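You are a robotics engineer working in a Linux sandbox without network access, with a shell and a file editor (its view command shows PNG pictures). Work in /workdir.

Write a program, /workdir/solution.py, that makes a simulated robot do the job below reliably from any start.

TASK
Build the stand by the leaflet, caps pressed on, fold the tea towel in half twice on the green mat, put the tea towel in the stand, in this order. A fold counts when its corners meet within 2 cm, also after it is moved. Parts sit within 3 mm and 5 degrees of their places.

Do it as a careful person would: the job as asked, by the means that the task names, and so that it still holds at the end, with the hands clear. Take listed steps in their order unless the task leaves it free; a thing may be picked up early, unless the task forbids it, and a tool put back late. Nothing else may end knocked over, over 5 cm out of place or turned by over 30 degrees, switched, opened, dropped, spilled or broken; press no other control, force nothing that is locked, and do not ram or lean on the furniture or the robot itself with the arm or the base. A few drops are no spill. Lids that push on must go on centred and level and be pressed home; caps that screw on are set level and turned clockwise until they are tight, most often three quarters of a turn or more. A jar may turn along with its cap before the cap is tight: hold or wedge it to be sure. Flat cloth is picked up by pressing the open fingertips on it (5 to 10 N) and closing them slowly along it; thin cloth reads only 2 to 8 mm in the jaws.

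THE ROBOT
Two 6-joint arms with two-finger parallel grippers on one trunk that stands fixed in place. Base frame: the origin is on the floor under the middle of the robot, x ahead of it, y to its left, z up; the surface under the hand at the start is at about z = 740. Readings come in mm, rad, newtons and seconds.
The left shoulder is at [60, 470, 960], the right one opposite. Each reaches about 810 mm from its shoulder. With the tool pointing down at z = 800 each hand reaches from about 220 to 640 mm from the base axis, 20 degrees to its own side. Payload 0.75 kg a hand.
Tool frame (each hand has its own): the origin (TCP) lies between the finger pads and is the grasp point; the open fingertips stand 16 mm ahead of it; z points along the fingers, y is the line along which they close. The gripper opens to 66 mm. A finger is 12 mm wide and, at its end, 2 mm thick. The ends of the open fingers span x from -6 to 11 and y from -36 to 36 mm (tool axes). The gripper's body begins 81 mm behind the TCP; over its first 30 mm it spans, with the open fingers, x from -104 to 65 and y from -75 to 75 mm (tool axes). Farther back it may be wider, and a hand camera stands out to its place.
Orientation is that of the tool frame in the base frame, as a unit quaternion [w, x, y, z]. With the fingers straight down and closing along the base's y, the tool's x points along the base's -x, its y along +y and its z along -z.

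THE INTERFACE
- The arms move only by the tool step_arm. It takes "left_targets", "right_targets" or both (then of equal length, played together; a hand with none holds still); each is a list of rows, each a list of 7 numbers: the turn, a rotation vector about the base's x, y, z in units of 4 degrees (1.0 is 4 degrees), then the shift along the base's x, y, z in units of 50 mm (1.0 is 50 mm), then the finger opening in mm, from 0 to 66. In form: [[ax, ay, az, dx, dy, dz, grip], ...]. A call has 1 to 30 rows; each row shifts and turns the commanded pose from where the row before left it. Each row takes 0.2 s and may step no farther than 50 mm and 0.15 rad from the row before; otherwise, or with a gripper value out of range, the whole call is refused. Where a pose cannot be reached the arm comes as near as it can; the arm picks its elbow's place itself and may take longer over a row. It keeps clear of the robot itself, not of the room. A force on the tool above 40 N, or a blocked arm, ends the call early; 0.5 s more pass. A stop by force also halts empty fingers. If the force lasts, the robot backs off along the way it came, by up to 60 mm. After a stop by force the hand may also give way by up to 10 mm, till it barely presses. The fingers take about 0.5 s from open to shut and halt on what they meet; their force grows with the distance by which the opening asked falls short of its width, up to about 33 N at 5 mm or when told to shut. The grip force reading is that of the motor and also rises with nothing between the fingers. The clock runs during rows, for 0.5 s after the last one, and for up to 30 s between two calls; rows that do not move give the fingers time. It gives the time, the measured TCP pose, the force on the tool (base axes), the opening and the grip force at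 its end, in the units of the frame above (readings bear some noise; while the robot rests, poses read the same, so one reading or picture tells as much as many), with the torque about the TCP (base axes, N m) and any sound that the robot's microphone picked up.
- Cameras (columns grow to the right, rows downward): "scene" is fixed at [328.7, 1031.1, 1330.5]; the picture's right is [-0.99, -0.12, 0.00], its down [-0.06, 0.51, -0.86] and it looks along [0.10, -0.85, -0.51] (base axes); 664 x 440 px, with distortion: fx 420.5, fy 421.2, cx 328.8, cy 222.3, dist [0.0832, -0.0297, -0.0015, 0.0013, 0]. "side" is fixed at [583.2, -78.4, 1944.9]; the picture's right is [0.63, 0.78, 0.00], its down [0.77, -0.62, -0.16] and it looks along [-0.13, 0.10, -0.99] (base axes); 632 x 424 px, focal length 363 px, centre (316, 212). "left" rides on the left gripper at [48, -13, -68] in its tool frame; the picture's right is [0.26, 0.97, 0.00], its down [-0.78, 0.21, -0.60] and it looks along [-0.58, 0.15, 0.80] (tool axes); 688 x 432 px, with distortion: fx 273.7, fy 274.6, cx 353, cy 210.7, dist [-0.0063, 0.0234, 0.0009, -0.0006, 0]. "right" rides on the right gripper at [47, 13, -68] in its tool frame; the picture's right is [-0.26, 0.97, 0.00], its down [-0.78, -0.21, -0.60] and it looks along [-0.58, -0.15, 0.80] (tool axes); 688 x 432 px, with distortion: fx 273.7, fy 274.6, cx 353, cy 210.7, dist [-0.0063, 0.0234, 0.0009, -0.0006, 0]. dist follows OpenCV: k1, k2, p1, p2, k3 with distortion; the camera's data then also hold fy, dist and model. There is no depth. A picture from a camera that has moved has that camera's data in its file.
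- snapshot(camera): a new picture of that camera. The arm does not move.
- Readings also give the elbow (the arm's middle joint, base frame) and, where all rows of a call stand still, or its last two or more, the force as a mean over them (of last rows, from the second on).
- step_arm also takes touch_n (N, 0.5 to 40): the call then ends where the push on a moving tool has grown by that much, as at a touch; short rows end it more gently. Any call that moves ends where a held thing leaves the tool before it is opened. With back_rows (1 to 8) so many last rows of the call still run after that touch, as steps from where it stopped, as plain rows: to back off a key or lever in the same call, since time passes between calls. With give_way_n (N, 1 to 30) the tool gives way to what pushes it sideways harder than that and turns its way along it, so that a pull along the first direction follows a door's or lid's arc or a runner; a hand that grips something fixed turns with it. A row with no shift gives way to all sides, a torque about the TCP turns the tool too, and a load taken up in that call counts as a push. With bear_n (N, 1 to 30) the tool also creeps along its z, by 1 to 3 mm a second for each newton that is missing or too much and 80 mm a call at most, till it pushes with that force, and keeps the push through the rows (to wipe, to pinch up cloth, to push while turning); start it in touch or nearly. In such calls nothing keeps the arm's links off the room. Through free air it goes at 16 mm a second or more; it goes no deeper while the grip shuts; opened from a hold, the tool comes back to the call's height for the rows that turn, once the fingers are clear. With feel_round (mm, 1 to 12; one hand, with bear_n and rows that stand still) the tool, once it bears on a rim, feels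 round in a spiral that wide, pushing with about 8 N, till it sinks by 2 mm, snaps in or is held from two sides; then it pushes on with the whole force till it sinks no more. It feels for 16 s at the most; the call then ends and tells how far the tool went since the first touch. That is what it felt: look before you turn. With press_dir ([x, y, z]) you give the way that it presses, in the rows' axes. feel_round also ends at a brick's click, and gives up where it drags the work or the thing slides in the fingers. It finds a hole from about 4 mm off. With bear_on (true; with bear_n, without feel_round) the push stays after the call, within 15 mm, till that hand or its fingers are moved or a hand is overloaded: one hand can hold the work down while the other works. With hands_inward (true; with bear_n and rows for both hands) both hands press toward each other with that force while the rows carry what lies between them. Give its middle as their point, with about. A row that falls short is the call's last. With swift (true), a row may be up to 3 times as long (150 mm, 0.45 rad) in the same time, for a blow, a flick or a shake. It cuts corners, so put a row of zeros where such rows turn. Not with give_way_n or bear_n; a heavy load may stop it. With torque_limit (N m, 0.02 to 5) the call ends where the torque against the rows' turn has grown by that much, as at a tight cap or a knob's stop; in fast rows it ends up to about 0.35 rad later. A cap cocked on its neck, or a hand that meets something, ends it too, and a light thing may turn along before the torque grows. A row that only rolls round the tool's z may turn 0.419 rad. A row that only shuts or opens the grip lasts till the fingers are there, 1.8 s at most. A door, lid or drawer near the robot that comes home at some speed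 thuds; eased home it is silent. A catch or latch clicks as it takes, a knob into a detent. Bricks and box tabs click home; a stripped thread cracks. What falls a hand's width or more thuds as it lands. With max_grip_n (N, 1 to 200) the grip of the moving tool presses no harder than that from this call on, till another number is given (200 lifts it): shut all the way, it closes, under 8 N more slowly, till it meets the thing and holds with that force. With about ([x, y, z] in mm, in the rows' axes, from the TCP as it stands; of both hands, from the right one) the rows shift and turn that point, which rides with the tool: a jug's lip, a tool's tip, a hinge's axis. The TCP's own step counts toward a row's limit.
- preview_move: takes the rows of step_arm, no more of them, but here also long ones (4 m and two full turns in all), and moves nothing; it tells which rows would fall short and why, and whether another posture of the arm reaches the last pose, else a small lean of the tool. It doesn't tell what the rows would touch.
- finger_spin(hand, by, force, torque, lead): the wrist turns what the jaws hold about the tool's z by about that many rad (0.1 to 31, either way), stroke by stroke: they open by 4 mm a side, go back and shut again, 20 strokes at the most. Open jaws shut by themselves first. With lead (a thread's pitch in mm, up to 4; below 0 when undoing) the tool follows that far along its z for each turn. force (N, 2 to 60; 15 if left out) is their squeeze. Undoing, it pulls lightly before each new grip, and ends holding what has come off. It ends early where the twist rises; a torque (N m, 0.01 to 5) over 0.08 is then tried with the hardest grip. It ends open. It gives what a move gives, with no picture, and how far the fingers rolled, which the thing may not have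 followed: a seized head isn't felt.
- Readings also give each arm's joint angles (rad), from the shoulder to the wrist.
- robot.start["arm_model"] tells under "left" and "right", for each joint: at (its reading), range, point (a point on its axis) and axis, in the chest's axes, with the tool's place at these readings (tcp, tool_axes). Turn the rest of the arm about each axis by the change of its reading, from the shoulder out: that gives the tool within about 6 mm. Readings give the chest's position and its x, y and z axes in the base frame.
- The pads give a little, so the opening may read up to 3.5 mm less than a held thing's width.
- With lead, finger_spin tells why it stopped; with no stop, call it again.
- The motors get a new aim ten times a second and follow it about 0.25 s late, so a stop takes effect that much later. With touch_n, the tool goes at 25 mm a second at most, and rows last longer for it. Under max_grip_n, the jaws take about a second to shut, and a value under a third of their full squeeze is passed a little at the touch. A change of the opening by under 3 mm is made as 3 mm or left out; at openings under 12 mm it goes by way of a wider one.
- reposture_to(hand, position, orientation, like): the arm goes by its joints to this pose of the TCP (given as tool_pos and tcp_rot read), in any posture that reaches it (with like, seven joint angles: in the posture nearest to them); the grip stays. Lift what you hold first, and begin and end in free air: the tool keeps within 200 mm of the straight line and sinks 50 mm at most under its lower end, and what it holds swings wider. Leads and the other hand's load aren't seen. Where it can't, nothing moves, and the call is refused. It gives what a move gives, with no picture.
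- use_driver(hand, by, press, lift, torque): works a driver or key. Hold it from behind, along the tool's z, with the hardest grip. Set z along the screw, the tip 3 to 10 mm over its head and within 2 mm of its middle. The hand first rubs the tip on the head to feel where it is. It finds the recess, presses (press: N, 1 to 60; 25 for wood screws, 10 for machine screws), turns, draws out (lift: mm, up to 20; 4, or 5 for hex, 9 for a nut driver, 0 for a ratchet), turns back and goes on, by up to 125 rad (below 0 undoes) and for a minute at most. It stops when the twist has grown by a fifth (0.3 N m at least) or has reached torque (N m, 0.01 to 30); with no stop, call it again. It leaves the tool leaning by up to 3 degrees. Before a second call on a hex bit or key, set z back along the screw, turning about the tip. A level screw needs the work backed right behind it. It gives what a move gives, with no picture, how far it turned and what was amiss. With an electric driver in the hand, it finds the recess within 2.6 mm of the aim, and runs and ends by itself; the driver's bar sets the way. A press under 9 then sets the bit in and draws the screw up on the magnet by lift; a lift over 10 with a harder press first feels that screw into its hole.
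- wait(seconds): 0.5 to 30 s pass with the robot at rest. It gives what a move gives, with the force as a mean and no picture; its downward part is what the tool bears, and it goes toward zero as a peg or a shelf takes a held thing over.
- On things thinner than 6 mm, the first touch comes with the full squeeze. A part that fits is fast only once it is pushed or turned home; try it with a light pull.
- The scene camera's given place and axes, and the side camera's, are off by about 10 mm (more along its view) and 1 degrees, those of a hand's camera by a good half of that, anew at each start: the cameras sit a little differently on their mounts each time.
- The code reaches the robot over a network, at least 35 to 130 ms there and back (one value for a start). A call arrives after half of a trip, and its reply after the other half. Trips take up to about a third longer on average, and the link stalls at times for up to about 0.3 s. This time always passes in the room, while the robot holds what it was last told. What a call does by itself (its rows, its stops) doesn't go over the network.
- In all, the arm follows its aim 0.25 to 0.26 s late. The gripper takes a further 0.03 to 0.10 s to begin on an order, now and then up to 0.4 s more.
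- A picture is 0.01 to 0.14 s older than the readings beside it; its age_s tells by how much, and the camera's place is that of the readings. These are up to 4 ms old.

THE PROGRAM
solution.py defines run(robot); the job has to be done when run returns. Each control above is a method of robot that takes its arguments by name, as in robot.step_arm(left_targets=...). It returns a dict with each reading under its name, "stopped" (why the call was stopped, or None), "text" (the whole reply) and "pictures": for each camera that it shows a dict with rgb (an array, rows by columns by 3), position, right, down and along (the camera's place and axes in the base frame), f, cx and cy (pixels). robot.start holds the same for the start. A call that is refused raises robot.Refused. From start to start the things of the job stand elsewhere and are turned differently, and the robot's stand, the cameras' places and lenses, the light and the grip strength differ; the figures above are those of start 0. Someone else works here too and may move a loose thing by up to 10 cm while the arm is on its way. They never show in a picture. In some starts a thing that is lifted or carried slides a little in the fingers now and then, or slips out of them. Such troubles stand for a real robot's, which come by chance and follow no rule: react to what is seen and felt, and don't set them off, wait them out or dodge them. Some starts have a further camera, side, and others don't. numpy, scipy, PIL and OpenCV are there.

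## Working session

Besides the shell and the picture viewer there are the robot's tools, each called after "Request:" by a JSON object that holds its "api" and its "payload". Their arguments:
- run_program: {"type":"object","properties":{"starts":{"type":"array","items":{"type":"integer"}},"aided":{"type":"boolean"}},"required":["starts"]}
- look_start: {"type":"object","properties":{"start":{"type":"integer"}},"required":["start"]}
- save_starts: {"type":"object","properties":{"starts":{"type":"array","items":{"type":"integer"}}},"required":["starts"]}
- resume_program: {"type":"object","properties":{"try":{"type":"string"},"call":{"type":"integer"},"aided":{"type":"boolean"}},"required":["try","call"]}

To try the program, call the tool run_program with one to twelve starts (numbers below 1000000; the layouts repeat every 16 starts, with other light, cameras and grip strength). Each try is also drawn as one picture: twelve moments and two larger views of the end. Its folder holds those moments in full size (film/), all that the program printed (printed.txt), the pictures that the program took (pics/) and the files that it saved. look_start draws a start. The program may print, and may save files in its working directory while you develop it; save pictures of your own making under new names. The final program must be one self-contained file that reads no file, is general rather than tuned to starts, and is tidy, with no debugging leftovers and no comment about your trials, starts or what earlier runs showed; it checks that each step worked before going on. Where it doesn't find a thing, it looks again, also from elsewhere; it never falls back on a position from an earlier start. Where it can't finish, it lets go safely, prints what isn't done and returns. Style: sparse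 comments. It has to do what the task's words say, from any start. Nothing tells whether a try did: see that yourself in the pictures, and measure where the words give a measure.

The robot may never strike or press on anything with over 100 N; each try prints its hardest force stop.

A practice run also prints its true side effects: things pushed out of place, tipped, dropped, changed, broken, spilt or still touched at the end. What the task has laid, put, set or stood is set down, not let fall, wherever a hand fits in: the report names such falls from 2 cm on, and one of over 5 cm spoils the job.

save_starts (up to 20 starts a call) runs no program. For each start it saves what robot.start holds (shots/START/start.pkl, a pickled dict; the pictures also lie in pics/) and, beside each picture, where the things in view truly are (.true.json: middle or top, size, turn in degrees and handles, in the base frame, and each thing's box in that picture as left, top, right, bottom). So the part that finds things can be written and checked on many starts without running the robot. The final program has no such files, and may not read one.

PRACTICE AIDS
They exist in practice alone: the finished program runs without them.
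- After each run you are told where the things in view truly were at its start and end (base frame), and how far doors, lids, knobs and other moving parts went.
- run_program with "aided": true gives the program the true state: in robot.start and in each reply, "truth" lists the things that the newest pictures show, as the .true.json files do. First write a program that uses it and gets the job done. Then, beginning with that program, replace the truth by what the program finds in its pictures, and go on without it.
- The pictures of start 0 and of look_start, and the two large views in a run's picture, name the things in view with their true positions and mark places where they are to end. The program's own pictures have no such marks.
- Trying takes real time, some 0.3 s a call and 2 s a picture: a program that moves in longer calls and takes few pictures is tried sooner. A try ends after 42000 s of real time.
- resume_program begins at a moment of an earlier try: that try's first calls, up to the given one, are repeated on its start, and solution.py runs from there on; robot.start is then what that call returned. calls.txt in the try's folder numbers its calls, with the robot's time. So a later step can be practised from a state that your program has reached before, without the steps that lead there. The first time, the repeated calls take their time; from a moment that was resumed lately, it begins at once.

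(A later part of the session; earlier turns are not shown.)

```bash
cd /workdir/dev && cat > t143.py <<'E'
# collects in-stand 'open' shots with the stand pose, corner and truth -> view/open.pkl
from lib import *
import re,os
D=[]
for r in (142,143,144,147,148,149,156,158):
  for d in sorted(glob.glob(f'/workdir/runs/{r}_*')):
    if not os.path.exists(d+'/log.pkl'): continue
    L=open(d+'/log.txt',errors='ignore').read().split('\n')
    c=[l for l in L if l.startswith('CHECKPOINT putting')]
    if not c: continue
    st=pickle.load(open(d+'/state_%s.pkl'%c[0].split(' t ')[0].split()[-1],'rb'))
    O={}
    for i,l in enumerate(L):
        if l.startswith('OPEN right') and L[i+1].startswith('PEEK'):
            n=int(L[i-1].split()[1]); t=l.split(']')[1].split()
            O[n]=(np.array(l.split('[')[1].split(']')[0].split(),float),float(t[0]),np.array(eval(L[i+1].split()[3]),float),float(t[-1]))
    for e in raw_records(d):
        if e[0]=='shot' and (e[1] in O and e[2]=='open' or e[2]=='stowed'): D.append((d.split('/')[-1],e,st['stand'],st['mat'],O.get(e[1])))
pickle.dump(D,open('/workdir/view/open.pkl','wb')); print(len(D),sum(x[-1] is not None for x in D))
E
time python3 t143.py
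cat > t144.py <<'E'
from lib import *
D=pickle.load(open('/workdir/view/open.pkl','rb')); R=[]
for d,e,stand,mat,o in D:
    if o is None: continue
    s=shot_of(e); v=StandView([s],mat,stand); xy,a,c,sh=o
    corner=frame([*xy,BASE+1],rz(rad(a))); end,short=v.shortfall(corner)
    q=apply(inverse(corner),c)
    R.append((d,s.n,end-q[:,1].max(),short,q[:,1].max()-q[1,1],q[1,2],end-short-q[1,1]))
A=np.array([r[2:] for r in R]); ok=np.isfinite(A[:,1])
print('end err',np.percentile(A[ok,0],[2,10,50,90,98]),'short err',np.percentile((A[:,1]-A[:,2])[ok],[2,10,50,90,98]),'top err',np.percentile(A[ok,4],[2,10,50,90,98]))
for r in R:
    if abs(r[2]-np.median(A[ok,0]))>7 or abs(r[3]-r[4]+5)>7: print(r[0],r[1],np.round(r[2:],0))
E
python3 t144.py
```

```text
808 226
end err [-11.82  -8.86  -0.68   5.3    9.05] short err [-7.84 -6.   -3.7  -1.32  2.36] top err [-7.58 -4.89  2.63  9.71 11.78]
142_start234 1380 [-3.  8.  5.  6. -5.]
142_start236 1227 [ 8. 16. 19. 11. 11.]
142_start237 1040 [-10.  16.  19.  11.  -6.]
142_start237 1056 [-11.   6.  10.  12.  -7.]
143_start248 1006 [-9. 20. 24. 10. -6.]
143_start248 1020 [-14.   4.  10.  12.  -8.]
143_start249 1077 [ 8. 16. 19. 11. 11.]
143_start249 1093 [ 7.  2.  6. 13. 11.]
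143_start253 1007 [-11.  18.  21.  12.  -8.]
143_start253 1023 [-10.   0.   1.  10.  -9.]
144_start264 1275 [-10.  14.  18.  10.  -6.]
144_start264 1289 [-9. 16. 21. 11. -5.]
144_start264 1304 [-9.  4.  9. 13. -5.]
144_start265 1042 [ 9. 12. 14. 10. 11.]
144_start268 1052 [ 8.  4.  8. 11. 12.]
144_start269 1248 [-10.  10.  14.  12.  -6.]
144_start269 1264 [-11.   0.   4.   9.  -8.]
147_start271 1043 [ 6. 12. 14. 28.  8.]
147_start281 1198 [ 8. 20. 23. 11. 11.]
148_start282 1190 [-10.   4.   7.   9.  -8.]
148_start284 1104 [ 8. 16. 20. 11. 13.]
148_start285 1081 [-9. 18. 23. 13. -5.]
148_start285 1097 [-9. 20. 22. 11. -6.]
148_start285 1125 [-11.   6.  11.  11.  -7.]
149_start296 974 [-11.  18.  25.  13.  -4.]
149_start296 1001 [-14.   0.  10.  13.  -5.]
149_start297 1216 [ 9. 10. 13.  9. 11.]
149_start297 1240 [ 8.  6.  9. 10. 12.]
149_start301 943 [-13.  16.  22.  12.  -7.]
149_start301 956 [-13.  14.  22.  13.  -5.]
149_start301 983 [-11.   4.   9.  10.  -6.]
156_start309 1082 [ 3. 20. 18.  7.  1.]
156_start317 1007 [-9. 22. 24.  9. -7.]
156_start317 1031 [-11.   6.   9.   9.  -8.]
156_start318 1072 [20. 42. 22. 15.  0.]
158_start338 1034 [32. 54. 31. 17.  8.]
158_start338 1057 [33. 56. 31. 18.  7.]
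158_start338 1092 [ 65.  inf  31.  17. -inf]
158_start338 1127 [ 74.  inf  30.  17. -inf]
158_start338 1150 [ 80.  inf  31.  17. -inf]
158_start338 1175 [ 81.  inf  30.  17. -inf]
158_start338 1210 [ 83.  inf  31.  17. -inf]
158_start338 1235 [ 81.  inf  31.  17. -inf]
158_start341 1178 [12. 26. 16. 14.  3.]
158_start344 1445 [-9. 16. 21.  9. -5.]
158_start344 1460 [-10.  10.  16.  10.  -5.]
158_start344 1482 [-12.   4.  12.  10.  -4.]
158_start345 952 [ 8.  6.  9.  5. 10.]
158_start345 973 [ 9.  0.  2.  6. 10.]
158_start348 1013 [ 7. 18. 22. 11. 11.]
158_start348 1029 [ 9. 18. 21. 11. 12.]
158_start348 1041 [ 7. 14. 17. 11. 11.]
real	0m9.013s
user	0m2.114s
sys	0m1.495s
```

```bash
cd /workdir/dev && cat > t145.py <<'E'
from lib import *
D=pickle.load(open('/workdir/view/open.pkl','rb')); I=[];L=[]
for d,e,stand,mat,o in D:
    if d[-3:]+':%d'%e[1] in sys.argv[1:]:
        s=shot_of(e); v=StandView([s],mat,stand)
        m=np.isin(s.colours,(PALE,RED,WOOD)); im=s.rgb.copy(); im[~m]=(im[~m]*[0.5,0.5,1]).astype(np.uint8)
        st=np.clip((s.smooth-195)*4.2,0,255).astype(np.uint8)
        box=np.s_[:230,100:500]
        I+=[s.rgb[box],st[box],im[box]]; L+=[d[-3:]+' %d'%s.n,'','']
        print(s.arm.tint)
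grid(I,cols=3,labels=L,scale=1)
E
python3 t145.py 338:1034 318:1072 341:1178 338:1028 338:1030
```

```text
[0.97 1.   1.04]
[1.01 1.   1.03]
[1.01 1.   1.03]
[1.01 1.   1.03]
[1.03 1.   1.03]
```

View /workdir/view/a.png

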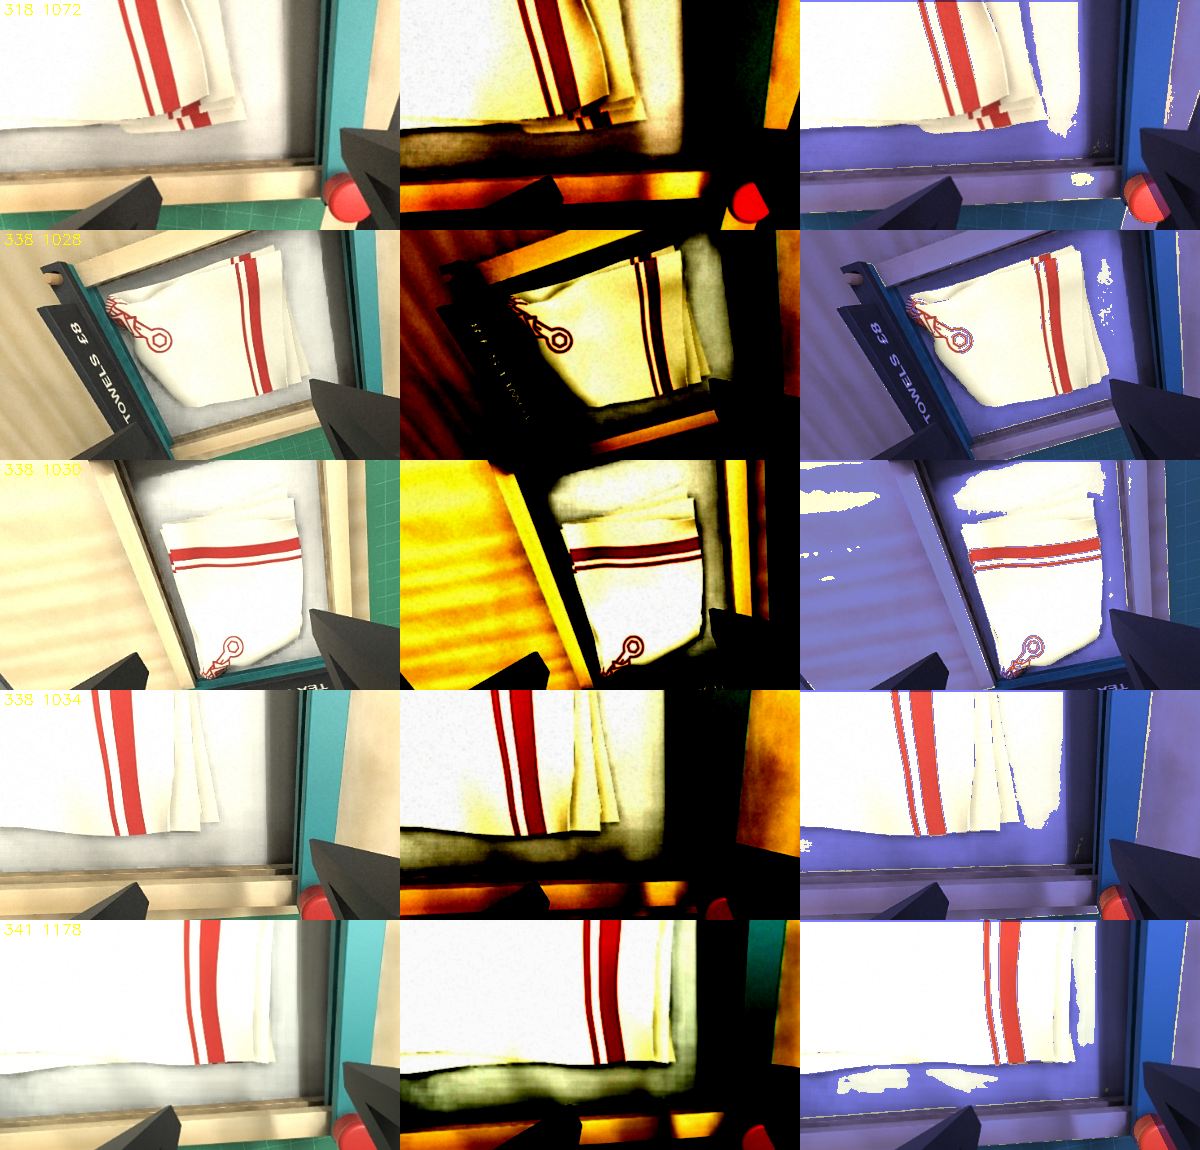

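```bash
cd /workdir/dev && cat > t146.py <<'E'
from lib import *
D=pickle.load(open('/workdir/view/open.pkl','rb')); I=[];L=[]
seen=set()
for d,e,stand,mat,o in D:
    if o is None or d in seen: continue
    seen.add(d)
    s=shot_of(e); xy,a,c,sh=o
    corner=frame([*xy,BASE+1],rz(rad(a))); along=np.arange(-70,50,0.5)
    spots=apply(corner,np.stack(np.broadcast_arrays(np.arange(-2.,3)[:,None]-26,along,3.),-1))
    p=lookup(s.smooth,s.project(spots)).mean(0)
    if p[(along>12)&(along<30),1].max()<228: continue
    im=np.zeros((190,240,3),np.uint8); im[:,140]=90; im[(255-240)*2]=70
    for k in range(3):
        col=[0,0,0]; col[k]=255
        if k==2: col=[90,140,255]
        cv2.polylines(im,[np.c_[np.arange(240),(255-p[:,k])*2].round().astype(np.int32)],False,col,1)
    I.append(im); L.append(d[-3:])
print(len(seen),len(I))
grid(I[:30],cols=5,labels=L)
E
python3 t146.py
```

```text
82 1
```

```bash
cd /workdir/dev && sed -i 's/if p\[(along>12)&(along<30),1\].max()<228: continue/if p[(along>6)\&(along<30),1].max()<208 and d[-3:] not in ("318","341"): continue/' t146.py && python3 t146.py
```

```text
82 9
```

View /workdir/view/a.png

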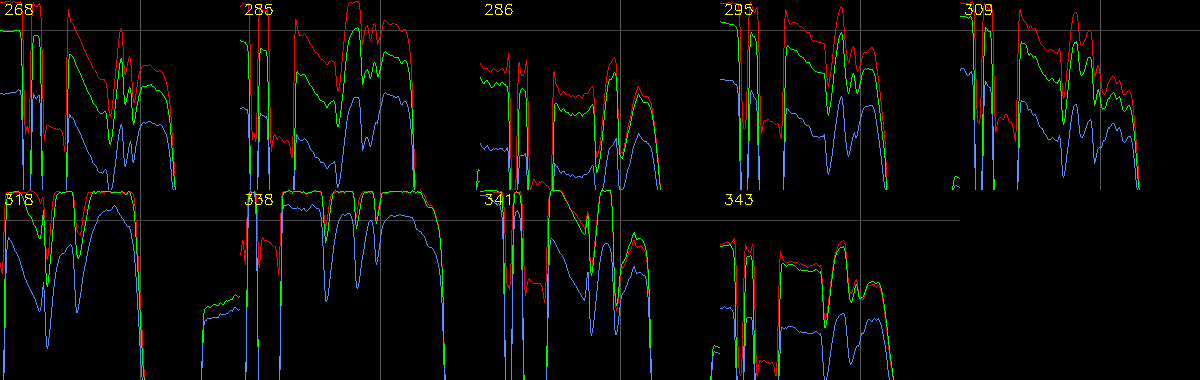

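```bash
cd /workdir && cp src/e_find.py dev/e_find_158.py && python3 - <<'E'
exec(open('dev/ed.py').read())
sub('src/e_find.py',("""            grey = (shot.colours == PALE) & (green - blue < np.maximum(0.085, 0.073 + 0.06 * dim))
            grey &= (dim > 0.03) & (shot.smooth[..., 1] < 240)
""","""            grey = (shot.colours == PALE) & (green - blue < np.maximum(0.085, 0.073 + 0.06 * dim))
            # Glare has no colour; it goes with what it joins without an edge.
            glare = grey & ((dim < 0.03) | (shot.smooth[..., 1] > 240))
            printed = cv2.dilate((floor & (shot.colours == RED)).astype(np.uint8), np.ones((11, 11))) > 0
            seeds = np.select([glare & printed, glare, grey], [2, 0, 1], 2).astype(np.int32)
            grey &= cv2.watershed(shot.smooth.astype(np.uint8), seeds) == 1
"""))
E
cd dev && python3 t144.py | awk 'NR==1 || /318|338|341/' && python3 t145.py 338:1034 318:1072 341:1178 338:1028 338:1030
```

```text
end err [-11.82  -8.86  -0.68   5.3    9.05] short err [-8.19 -6.   -3.7  -1.32  2.36] top err [-7.58 -4.89  2.65  9.71 11.78]
156_start318 1072 [20. 42. 22. 15.  0.]
158_start338 1034 [27. 50. 31. 17.  8.]
158_start338 1057 [33. 56. 31. 18.  7.]
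158_start338 1092 [ 65.  inf  31.  17. -inf]
158_start338 1127 [ 74.  inf  30.  17. -inf]
158_start338 1150 [ 80.  inf  31.  17. -inf]
158_start338 1175 [ 81.  inf  30.  17. -inf]
158_start338 1210 [ 83.  inf  31.  17. -inf]
158_start338 1235 [ 81.  inf  31.  17. -inf]
158_start341 1178 [12. 26. 16. 14.  3.]
[0.97 1.   1.04]
[1.01 1.   1.03]
[1.01 1.   1.03]
[1.01 1.   1.03]
[1.03 1.   1.03]
```

View /workdir/view/a.png

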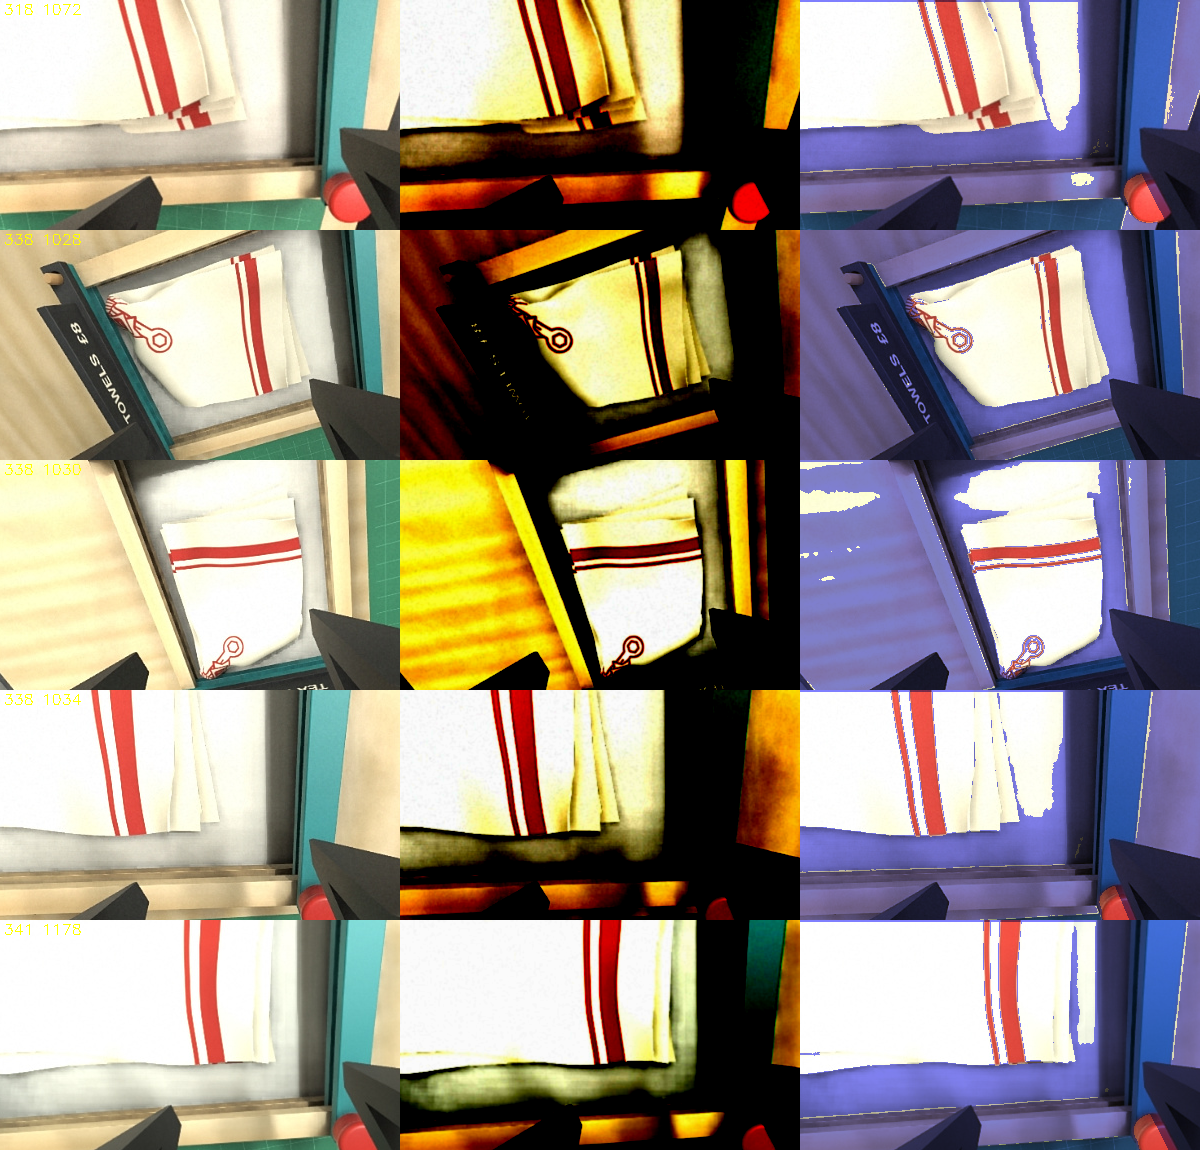

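```bash
cd /workdir/dev && cat > t147.py <<'E'
from lib import *
D=pickle.load(open('/workdir/view/open.pkl','rb')); I=[];L=[]
for d,e,stand,mat,o in D:
    if d[-3:]+':%d'%e[1] in sys.argv[1:]:
        s=shot_of(e)
        _, green, blue = (np.log(cv2.GaussianBlur(channel, (0, 0), 1)) for channel in s.tinted())
        box=np.s_[:160,200:400]
        hat=cv2.morphologyEx(blue,cv2.MORPH_BLACKHAT,np.ones((9,9)))
        g=np.hypot(*np.gradient(blue))
        dim = np.percentile(green, 97) - green
        grey = (s.colours == PALE) & (green - blue < np.maximum(0.085, 0.073 + 0.06 * dim))
        glare = grey & ((dim < 0.03) | (s.smooth[..., 1] > 240))
        im=PAL[s.colours]; im[grey]=(0,0,255); im[glare]=(255,0,255)
        I+=[np.clip((s.smooth[...,2][box]-205)*5,0,255).astype(np.uint8),np.clip(g[box]*10000,0,255).astype(np.uint8),im[box]]; L+=[d[-3:]+' %d'%s.n,'','']
grid(I,cols=3,labels=L,scale=2)
E
python3 t147.py 338:1034 318:1072 341:1178
```

```text
(no output)
```

View /workdir/view/a.png

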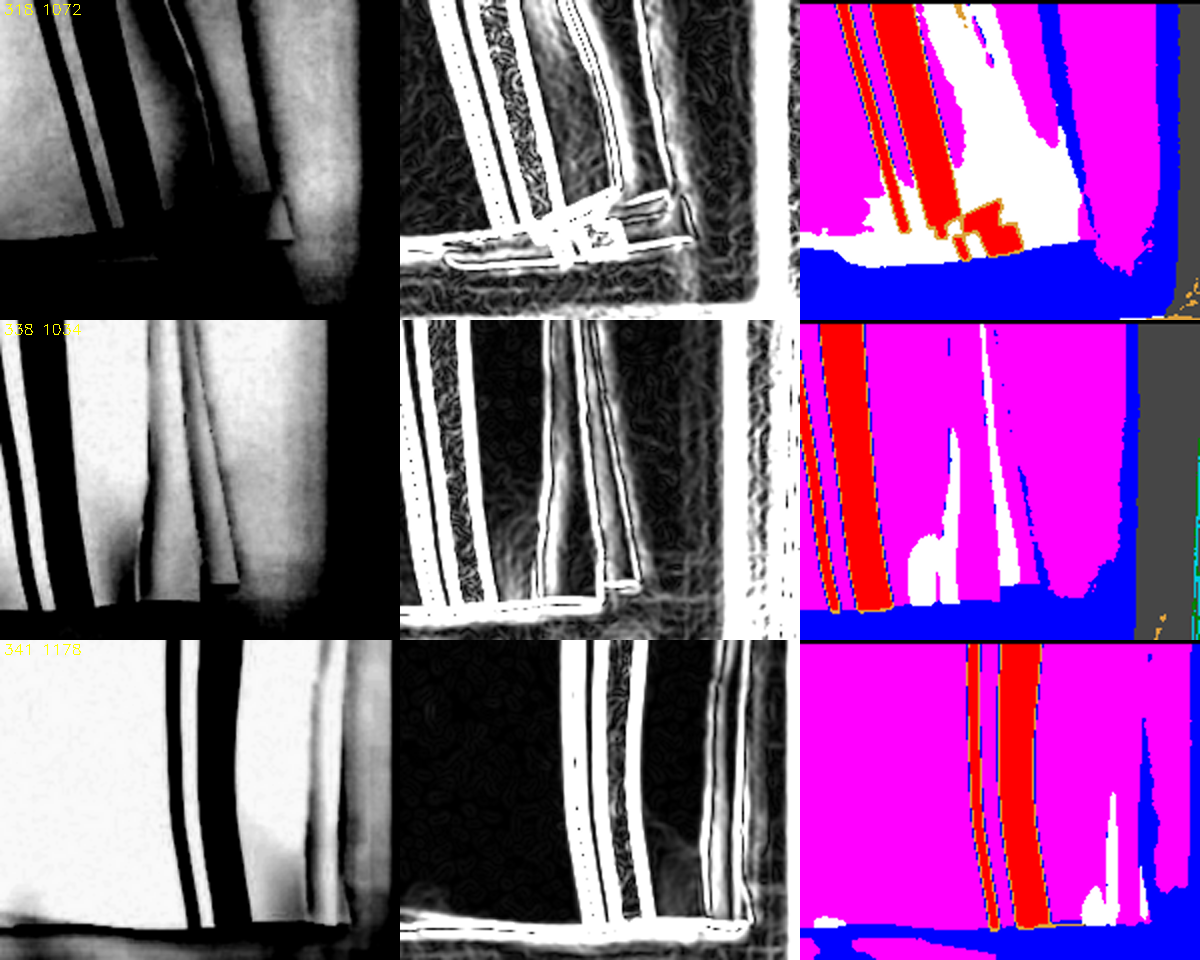

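```bash
cd /workdir && python3 - <<'E'
exec(open('dev/ed.py').read())
sub('src/e_find.py',("np.select([glare & printed, glare, grey], [2, 0, 1], 2)","np.select([glare & printed, glare | (shot.clear == 0), grey], [2, 0, 1], 2)"))
E
cd dev && python3 t144.py | awk 'NR==1 || /318|338|341/' && python3 t145.py 338:1034 318:1072 341:1178 338:1028 338:1030
```

```text
end err [-11.82  -8.86  -0.88   5.09   8.47] short err [-8.19 -6.21 -3.76 -1.62  0.14] top err [-7.58 -4.89  2.67  9.71 11.78]
158_start338 1092 [ 65.  inf  31.  17. -inf]
158_start338 1127 [ 74.  inf  30.  17. -inf]
158_start338 1150 [ 80.  inf  31.  17. -inf]
158_start338 1175 [ 81.  inf  30.  17. -inf]
158_start338 1210 [ 83.  inf  31.  17. -inf]
158_start338 1235 [ 81.  inf  31.  17. -inf]
[0.97 1.   1.04]
[1.01 1.   1.03]
[1.01 1.   1.03]
[1.01 1.   1.03]
[1.03 1.   1.03]
```

View /workdir/view/a.png

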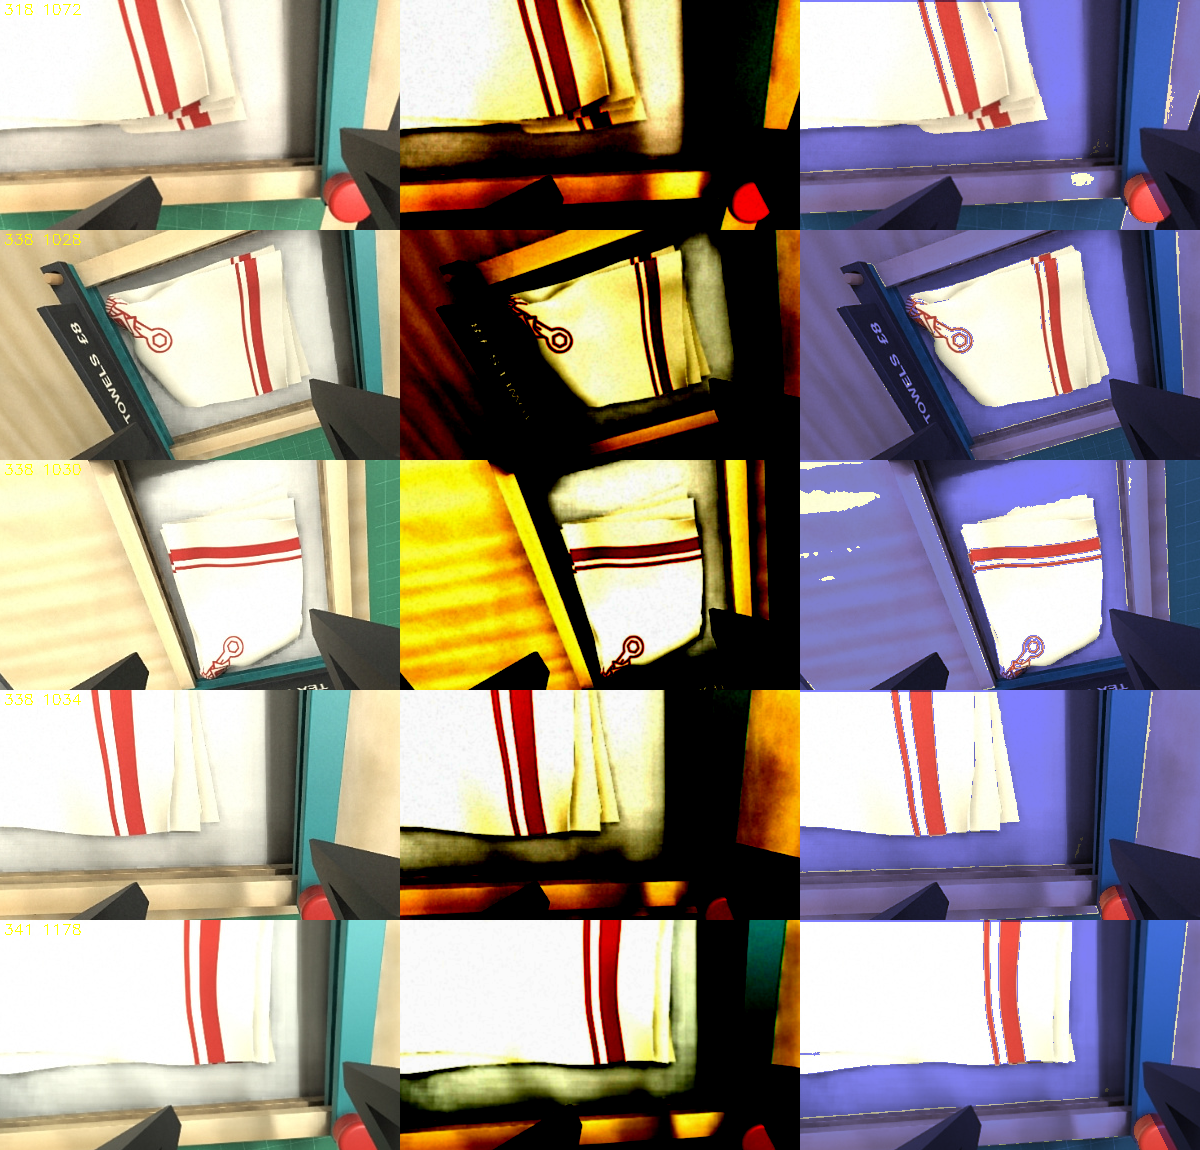

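```bash
cd /workdir/dev && cat > t148.py <<'E'
from lib import *
old=dict(sol.__dict__); exec(open('e_find_158.py').read(),old)
D=pickle.load(open('/workdir/view/open.pkl','rb')); R=[]
for d,e,stand,mat,o in D:
    if d.endswith('338') and e[1]>1060: continue
    s=shot_of(e); v=StandView([s],mat,stand); t=shot_of(e); old['StandView']([t],mat,stand)
    fl=s.cover([list(itertools.product((-118, 0, 118), (-88, 88), [0]))], stand) > 0
    m=np.isin(s.colours,(PALE,RED,WOOD)); m0=np.isin(t.colours,(PALE,RED,WOOD))
    im=s.rgb.copy(); im[~m]=(im[~m]*[0.5,0.5,1]).astype(np.uint8); im[m0&~m]=(s.rgb[m0&~m]*[1,0.5,1]).astype(np.uint8)
    R.append((((m!=m0)&fl).sum()/max((m0&fl).sum(),1),d[-3:]+' %d'%s.n,im[:230,130:470]))
R.sort(key=lambda r:-r[0]); print([round(r[0],2) for r in R[:60]])
seen={};Q=[]
for r in R:
    seen[r[1][:3]]=seen.get(r[1][:3],0)+1
    if seen[r[1][:3]]<=3: Q.append(r)
grid([r[2] for r in Q[:20]],cols=4,labels=[r[1] for r in Q],scale=0.9)
E
python3 t148.py
```

```text
[np.float64(0.45), np.float64(0.43), np.float64(0.41), np.float64(0.4), np.float64(0.34), np.float64(0.33), np.float64(0.3), np.float64(0.28), np.float64(0.28), np.float64(0.25), np.float64(0.25), np.float64(0.24), np.float64(0.24), np.float64(0.24), np.float64(0.23), np.float64(0.22), np.float64(0.22), np.float64(0.19), np.float64(0.18), np.float64(0.17), np.float64(0.16), np.float64(0.15), np.float64(0.13), np.float64(0.12), np.float64(0.12), np.float64(0.11), np.float64(0.11), np.float64(0.11), np.float64(0.09), np.float64(0.09), np.float64(0.09), np.float64(0.08), np.float64(0.08), np.float64(0.08), np.float64(0.07), np.float64(0.07), np.float64(0.06), np.float64(0.06), np.float64(0.06), np.float64(0.05), np.float64(0.05), np.float64(0.05), np.float64(0.04), np.float64(0.04), np.float64(0.04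), np.float64(0.04), np.float64(0.03), np.float64(0.03), np.float64(0.03), np.float64(0.03), np.float64(0.03), np.float64(0.02), np.float64(0.02), np.float64(0.02), np.float64(0.02), np.float64(0.02), np.float64(0.02), np.float64(0.02), np.float64(0.02), np.float64(0.02)]
```

View /workdir/view/a.png

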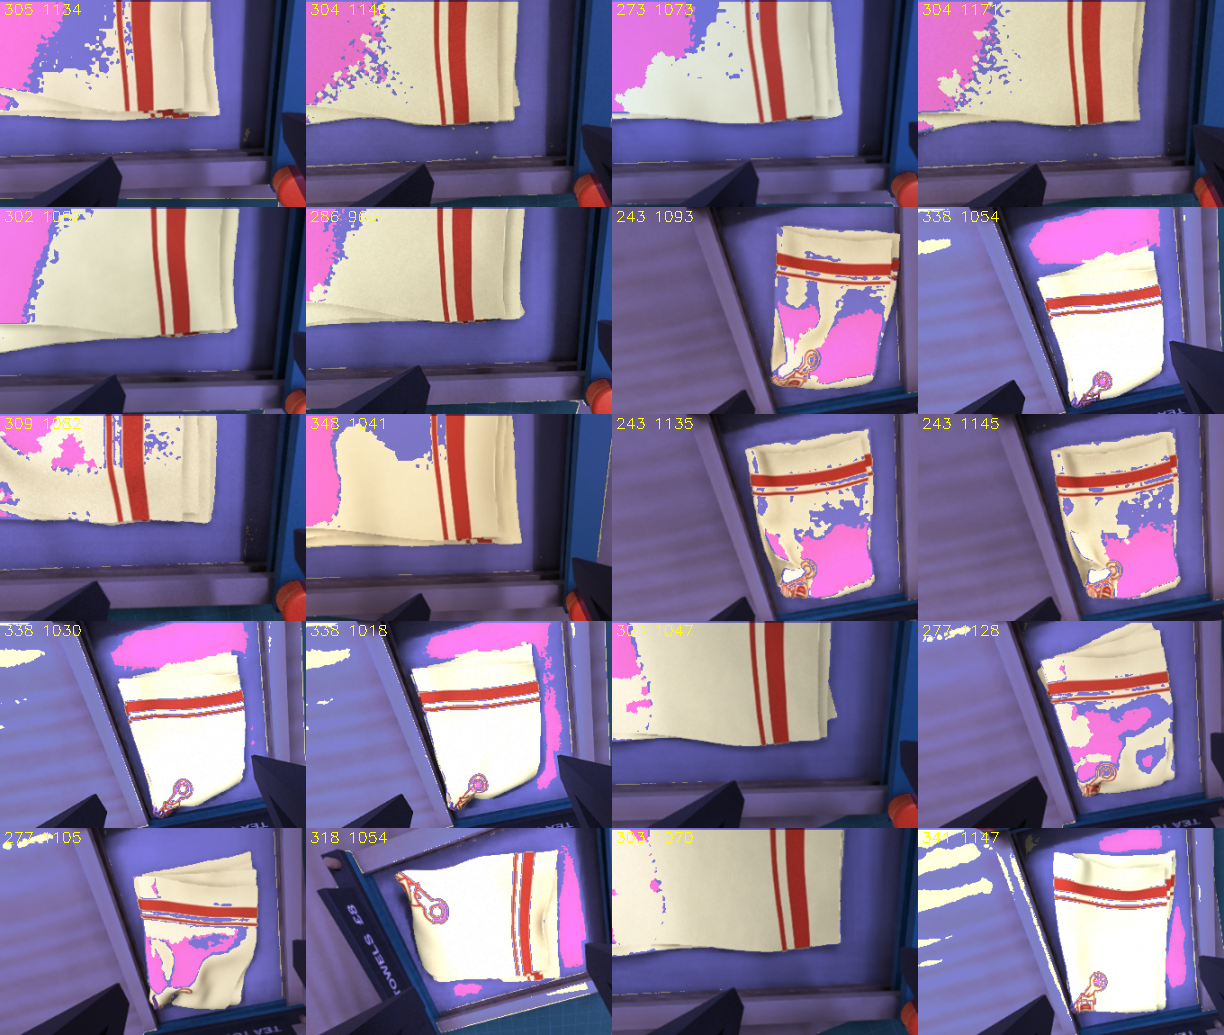

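```bash
cd /workdir && python3 - <<'E'
exec(open('dev/ed.py').read())
sub('src/e_find.py',("glare = grey & ((dim < 0.03) | (shot.smooth[..., 1] > 240))","glare = grey & (dim < 0.12)"))
E
cd dev && sed -i 's/print(\[round(r\[0\],2) for r in R\[:60\]\])/print(np.array([r[0] for r in R[:60:3]]))/; s/im\[m0&~m\]=(s.rgb\[m0&~m\]\*\[1,0.5,1\]).astype(np.uint8)/im[m0\&~m]=(s.rgb[m0\&~m]*[1,0.5,1]).astype(np.uint8); im[m\&~m0]=(s.rgb[m\&~m0]*[0.5,1,0.5]).astype(np.uint8)/; s/<=3: Q/<=1: Q/' t148.py && python3 t148.py;  python3 t144.py | awk 'NR==1 || /318|338|341/'
```

```text
[0.28 0.18 0.16 0.14 0.12 0.1  0.09 0.08 0.05 0.05 0.04 0.04 0.04 0.03 0.03 0.02 0.02 0.02 0.02 0.02]
end err [-11.82  -8.86  -0.88   5.09   8.47] short err [-7.69 -6.   -3.76 -1.62  0.14] top err [-7.58 -4.89  2.65  9.71 11.78]
158_start338 1092 [ 65.  inf  31.  17. -inf]
158_start338 1127 [ 74.  inf  30.  17. -inf]
158_start338 1150 [ 80.  inf  31.  17. -inf]
158_start338 1175 [ 81.  inf  30.  17. -inf]
158_start338 1210 [ 83.  inf  31.  17. -inf]
158_start338 1235 [ 81.  inf  31.  17. -inf]
```

View /workdir/view/a.png

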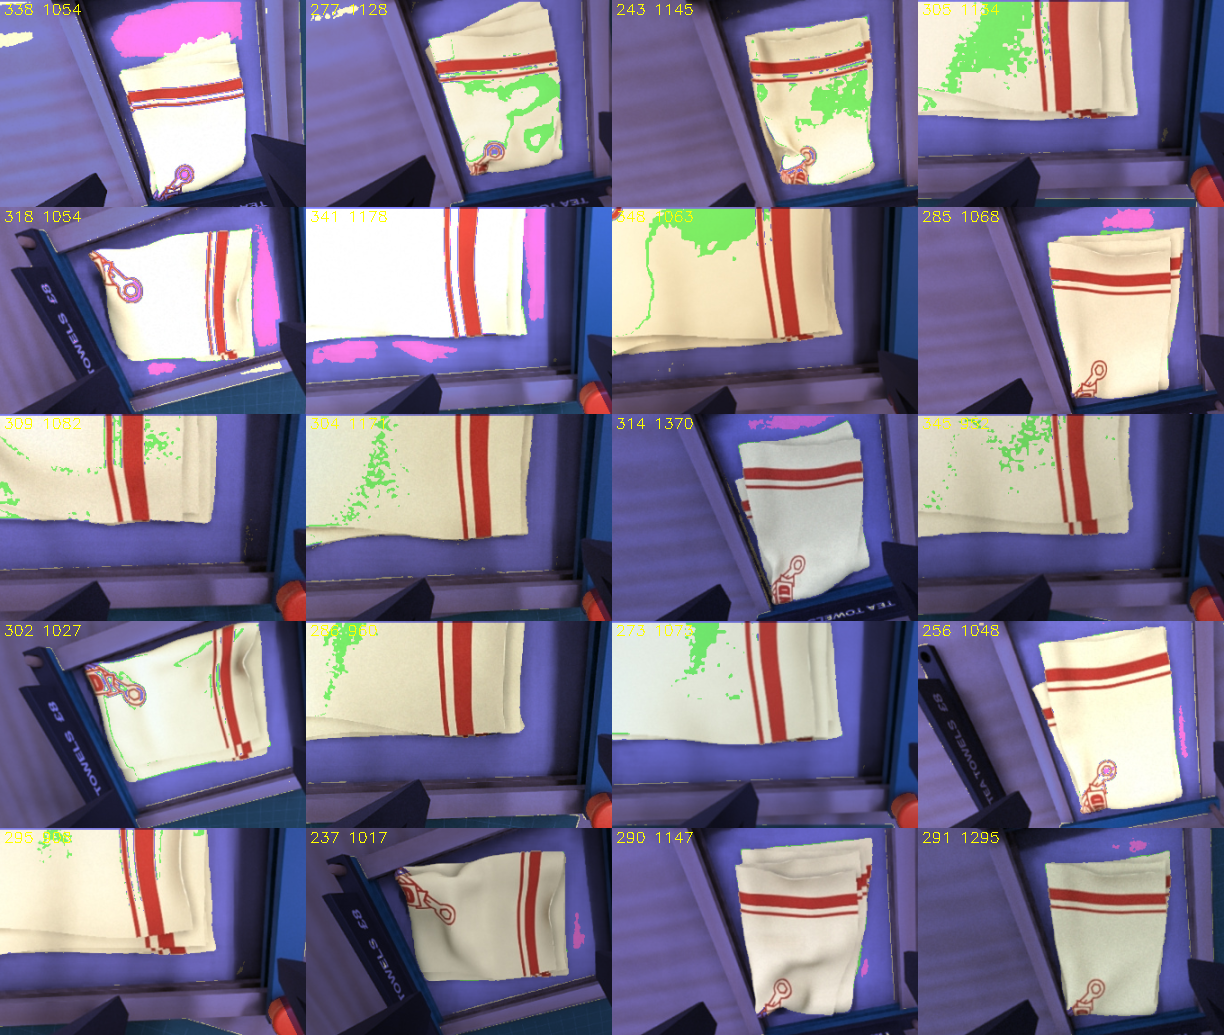

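```bash
cd /workdir; cd dev; python3 t103.py done,jogged,stowed,final 158; python3 t142.py right 158 149 148
```

```text
337 |s  -1   6   1 e  -5  -9 -21 z 9 w23:41 |s  -0   7   3 e  -3  -5  -9 z11 w15:41 |s  -0   6   9 e -14  -8 -17 z11 w22:41 |s  -7   2   1 e -10  -8 -12 z11 w16:41
338 |s   1   7  -0 e  -3  -8 -15 z17 w23:41 |s   1   7  -3 e  -2  -4  -7 z18 w20:41 |s  -5   6   3 e -11 -13 -31 z18 w36:41 |
339 |s   1   0   1 e   0  -2 -23 z10 w25:41 |s   2   1   0 e  -2  -2 -11 z11 w16:41 |s  -6   5   6 e -12 -10 -20 z12 w24:41 |s  -3   8   9 e  -9  -5  -8 z 9 w15:41
340 |s   3   7   6 e  -7  -8 -33 z 9 w35:41 |s   1   5   6 e  -4  -1 -12 z11 w17:41 |s  -1  -1   4 e  -9 -11 -27 z16 w31:41 |s  -0   7  12 e  -6   1  -8 z11 w18:41
341 |s   2   8  -3 e  -1  -2 -14 z15 w21:41 |s   1   7  -4 e  -0  -0  -5 z14 w16:43 |s -12  -4 -13 e  -6  -4 -16 z14 w25:41 |s -12  -1  -3 e  -6  -4 -11 z14 w18:41
342 |s   0   9  -0 e   2  -3 -19 z 7 w22:42 |s  -3   7  -3 e   2   4   3 z 9 w11:43 |s  -9  -5 -15 e  -4  -8 -16 z11 w24:41 |s  -7   0  -3 e  -1  -4 -11 z11 w16:41
343 |s   4   9   1 e  -5 -11 -27 z 9 w29:41 |s   3  11   5 e  -1  -3  -7 z13 w16:41 |s  -1  -4  -8 e  -6  -8 -23 z15 w28:41 |s   1  -1  -5 e  -4  -7 -10 z14 w18:41
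344 |s   2   8   5 e  -3 -12 -34 z 9 w36:41 |s  -0   8   1 e  -2  -4  -6 z 8 w11:31 |s  -7   1  -3 e -10 -12 -21 z 9 w23:41 |s  -5   4  -2 e  -8  -9 -12 z10 w16:41
345 |s   5  15  -0 e  -3 -10 -10 z 5 w18:31 |s   4  14   1 e  -0   1   1 z 5 w14:31 |s  -0  17   0 e  -5  -4  -9 z 5 w18:31 |s   0  17   4 e  -3   0  -2 z 6 w18:31
347 |s   6   4   0 e  -6  -4 -19 z 9 w21:41 |s   5   2  -1 e  -4   0  -9 z11 w14:41 |s   2  -9  -8 e  -7  -8 -26 z12 w30:41 |s   2   0   1 e  -4  -5 -14 z10 w17:41
348 |s   3   3  -3 e  -3 -13 -27 z10 w29:41 |s   2   3  -4 e  -0  -1  -3 z 9 w10:42 |s  -3  -8 -18 e  -7 -13 -20 z 1 w27:41 |s  -2  -3  -5 e  -6  -8 -11 z11 w17:41
352 |s   6  17   8 e   0   3 -15 z 8 w21:43 |s   6  17   9 e  -1   6   1 z 9 w18:31 |s   2  12  -3 e  -2  -0 -10 z10 w19:43 |s   2  13  12 e  -1   1  -6 z 9 w16:41
337  [14 m0|0,-11,-10,-19] <-3 z1.3> [4 m11|14,4,6,2]
338  [54 m0|0,-11,-13,-31] [56 m-7|-8,-20,-21,-39] [inf m15|-18,-29,-31,-49] [inf m13|-29,-40,-42,-59] [inf m16|-33,-44,-47,-64] [inf m14|-35,-45,-48,-65] [inf m16|-36,-47,-49,-67] [inf m-11|-61,-73,-74,-92]
339  [14 m0|0,-12,-10,-19] <-3 z2.2> [6 m10|9,-1,4,1]
340  [20 m0|0,-8,-5,-23] <-3 z1.5> [14 m3|2,-7,-4,-15] <-3 z3.6> [8 m16|14,8,15,6]
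341  [10 m0|0,-6,-5,-17] <1 z2.5> [26 m15|-1,-7,-6,-17] <-2 z2.0> [4 m4|4,-2,0,-6]
342  [12 m0|0,-4,-8,-16] <3 z0.0> [14 m1|1,-2,-9,-16] <0 z1.7> [6 m16|17,16,13,6]
343  [16 m0|0,-6,-8,-22] <-0 z0.7> [10 m1|2,-4,-7,-14] <-1 z0.0> [8 m16|17,14,12,4] <-1 z1.3> [2 m30|33,28,26,23]
344  [16 m0|0,-10,-12,-21] <-2 z0.7> [10 m2|3,-6,-8,-13] <-1 z1.6> [4 m12|15,7,6,3]
345  [6 m0|0,-5,-4,-9] <-3 z2.8> [0 m7|6,3,6,4]
347  [22 m0|0,-7,-9,-26] <1 z1.2> [22 m0|-0,-6,-10,-26] <-2 z1.5> [14 m3|-0,-6,-9,-19] <-1 z3.8> [8 m15|18,14,13,4]
348  [18 m0|0,-8,-14,-22] <3 z0.8> [18 m4|1,-8,-13,-20] <-3 z-0.2> [14 m6|5,-2,-9,-12] <-2 z4.6> [6 m19|21,15,13,9]
352  [8 m0|0,-2,-1,-11] <-1 z0.3> [10 m1|1,-2,-3,-13] <-5 z1.9> [4 m6|5,5,7,-1]
294  [10 m0|0,-7,-2,-13] <-3 z1.1> [4 m3|4,-1,4,-3]
295  [12 m0|0,-6,-8,-18] <2 z1.4> [12 m2|-1,-6,-9,-19] <-2 z0.1> [8 m17|16,11,9,3]
296  [18 m0|0,-15,-13,-25] <-2 z0.1> [0 m8|11,-1,4,1]
297  [10 m0|0,-4,-3,-13] <-3 z2.2> [6 m9|9,5,7,0]
298  [14 m0|0,-6,-5,-17] <0 z2.1> [14 m1|0,-6,-5,-17] <-2 z3.4> [4 m13|15,11,12,5]
299  [22 m0|0,-6,-4,-25] <0 z1.1> [24 m2|1,-7,-5,-26] <-3 z4.2> [14 m19|16,15,19,5] <-3 z4.2> [14 m17|13,11,15,0] <-2 z1.3> [6 m26|22,20,26,16]
301  [16 m0|0,-4,-3,-22] <1 z1.1> [14 m1|1,-4,-3,-21] <-3 z2.0> [2 m10|10,6,9,1]
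302  [10 m0|0,-3,5,-8] <3 z1.3> [10 m3|-0,-3,4,-7] <-2 z2.5> [8 m16|15,12,20,8]
303  [10 m0|0,-14,-8,-14] <-4 z2.4> [-0 m7|5,-3,6,4]
304  [14 m0|0,-13,-4,-16] <-4 z1.9> [2 m5|5,-5,6,1]
305  [22 m0|0,-8,-11,-26] <-1 z1.7> [6 m12|15,10,9,0]
282  [24 m0|0,-5,-7,-24] <-1 z2.4> [4 m8|14,11,12,7]
283  [16 m0|0,-8,-4,-21] <0 z1.4> [18 m1|0,-7,-4,-23] <-3 z4.2> [6 m12|12,5,10,0]
284  [16 m0|0,-7,-9,-20] <-3 z1.3> [2 m9|13,9,8,5]
285  [18 m0|0,-5,-9,-23] <1 z1.9> [20 m0|0,-5,-9,-22] <-1 z3.7> [6 m14|16,13,12,5]
286  [10 m0|0,-4,-3,-14] <-2 z0.3> [2 m12|13,8,12,6]
287  [16 m0|0,-10,-10,-21] <0 z3.0> [4 m10|10,6,7,3]
288  [4 m0|0,-5,10,6]
290  [24 m0|0,-8,-9,-26] <1 z2.6> [22 m2|1,-6,-7,-22] <-1 z4.6> [6 m19|19,18,17,9]
291  [16 m0|0,-12,-10,-21] <-4 z2.2> [0 m6|9,0,2,1]
292  [12 m0|0,-9,3,-11] <-1 z3.0> [4 m15|14,6,19,12]
293  [24 m0|0,-9,-18,-28] <-1 z3.5> [6 m13|14,10,7,2]
```

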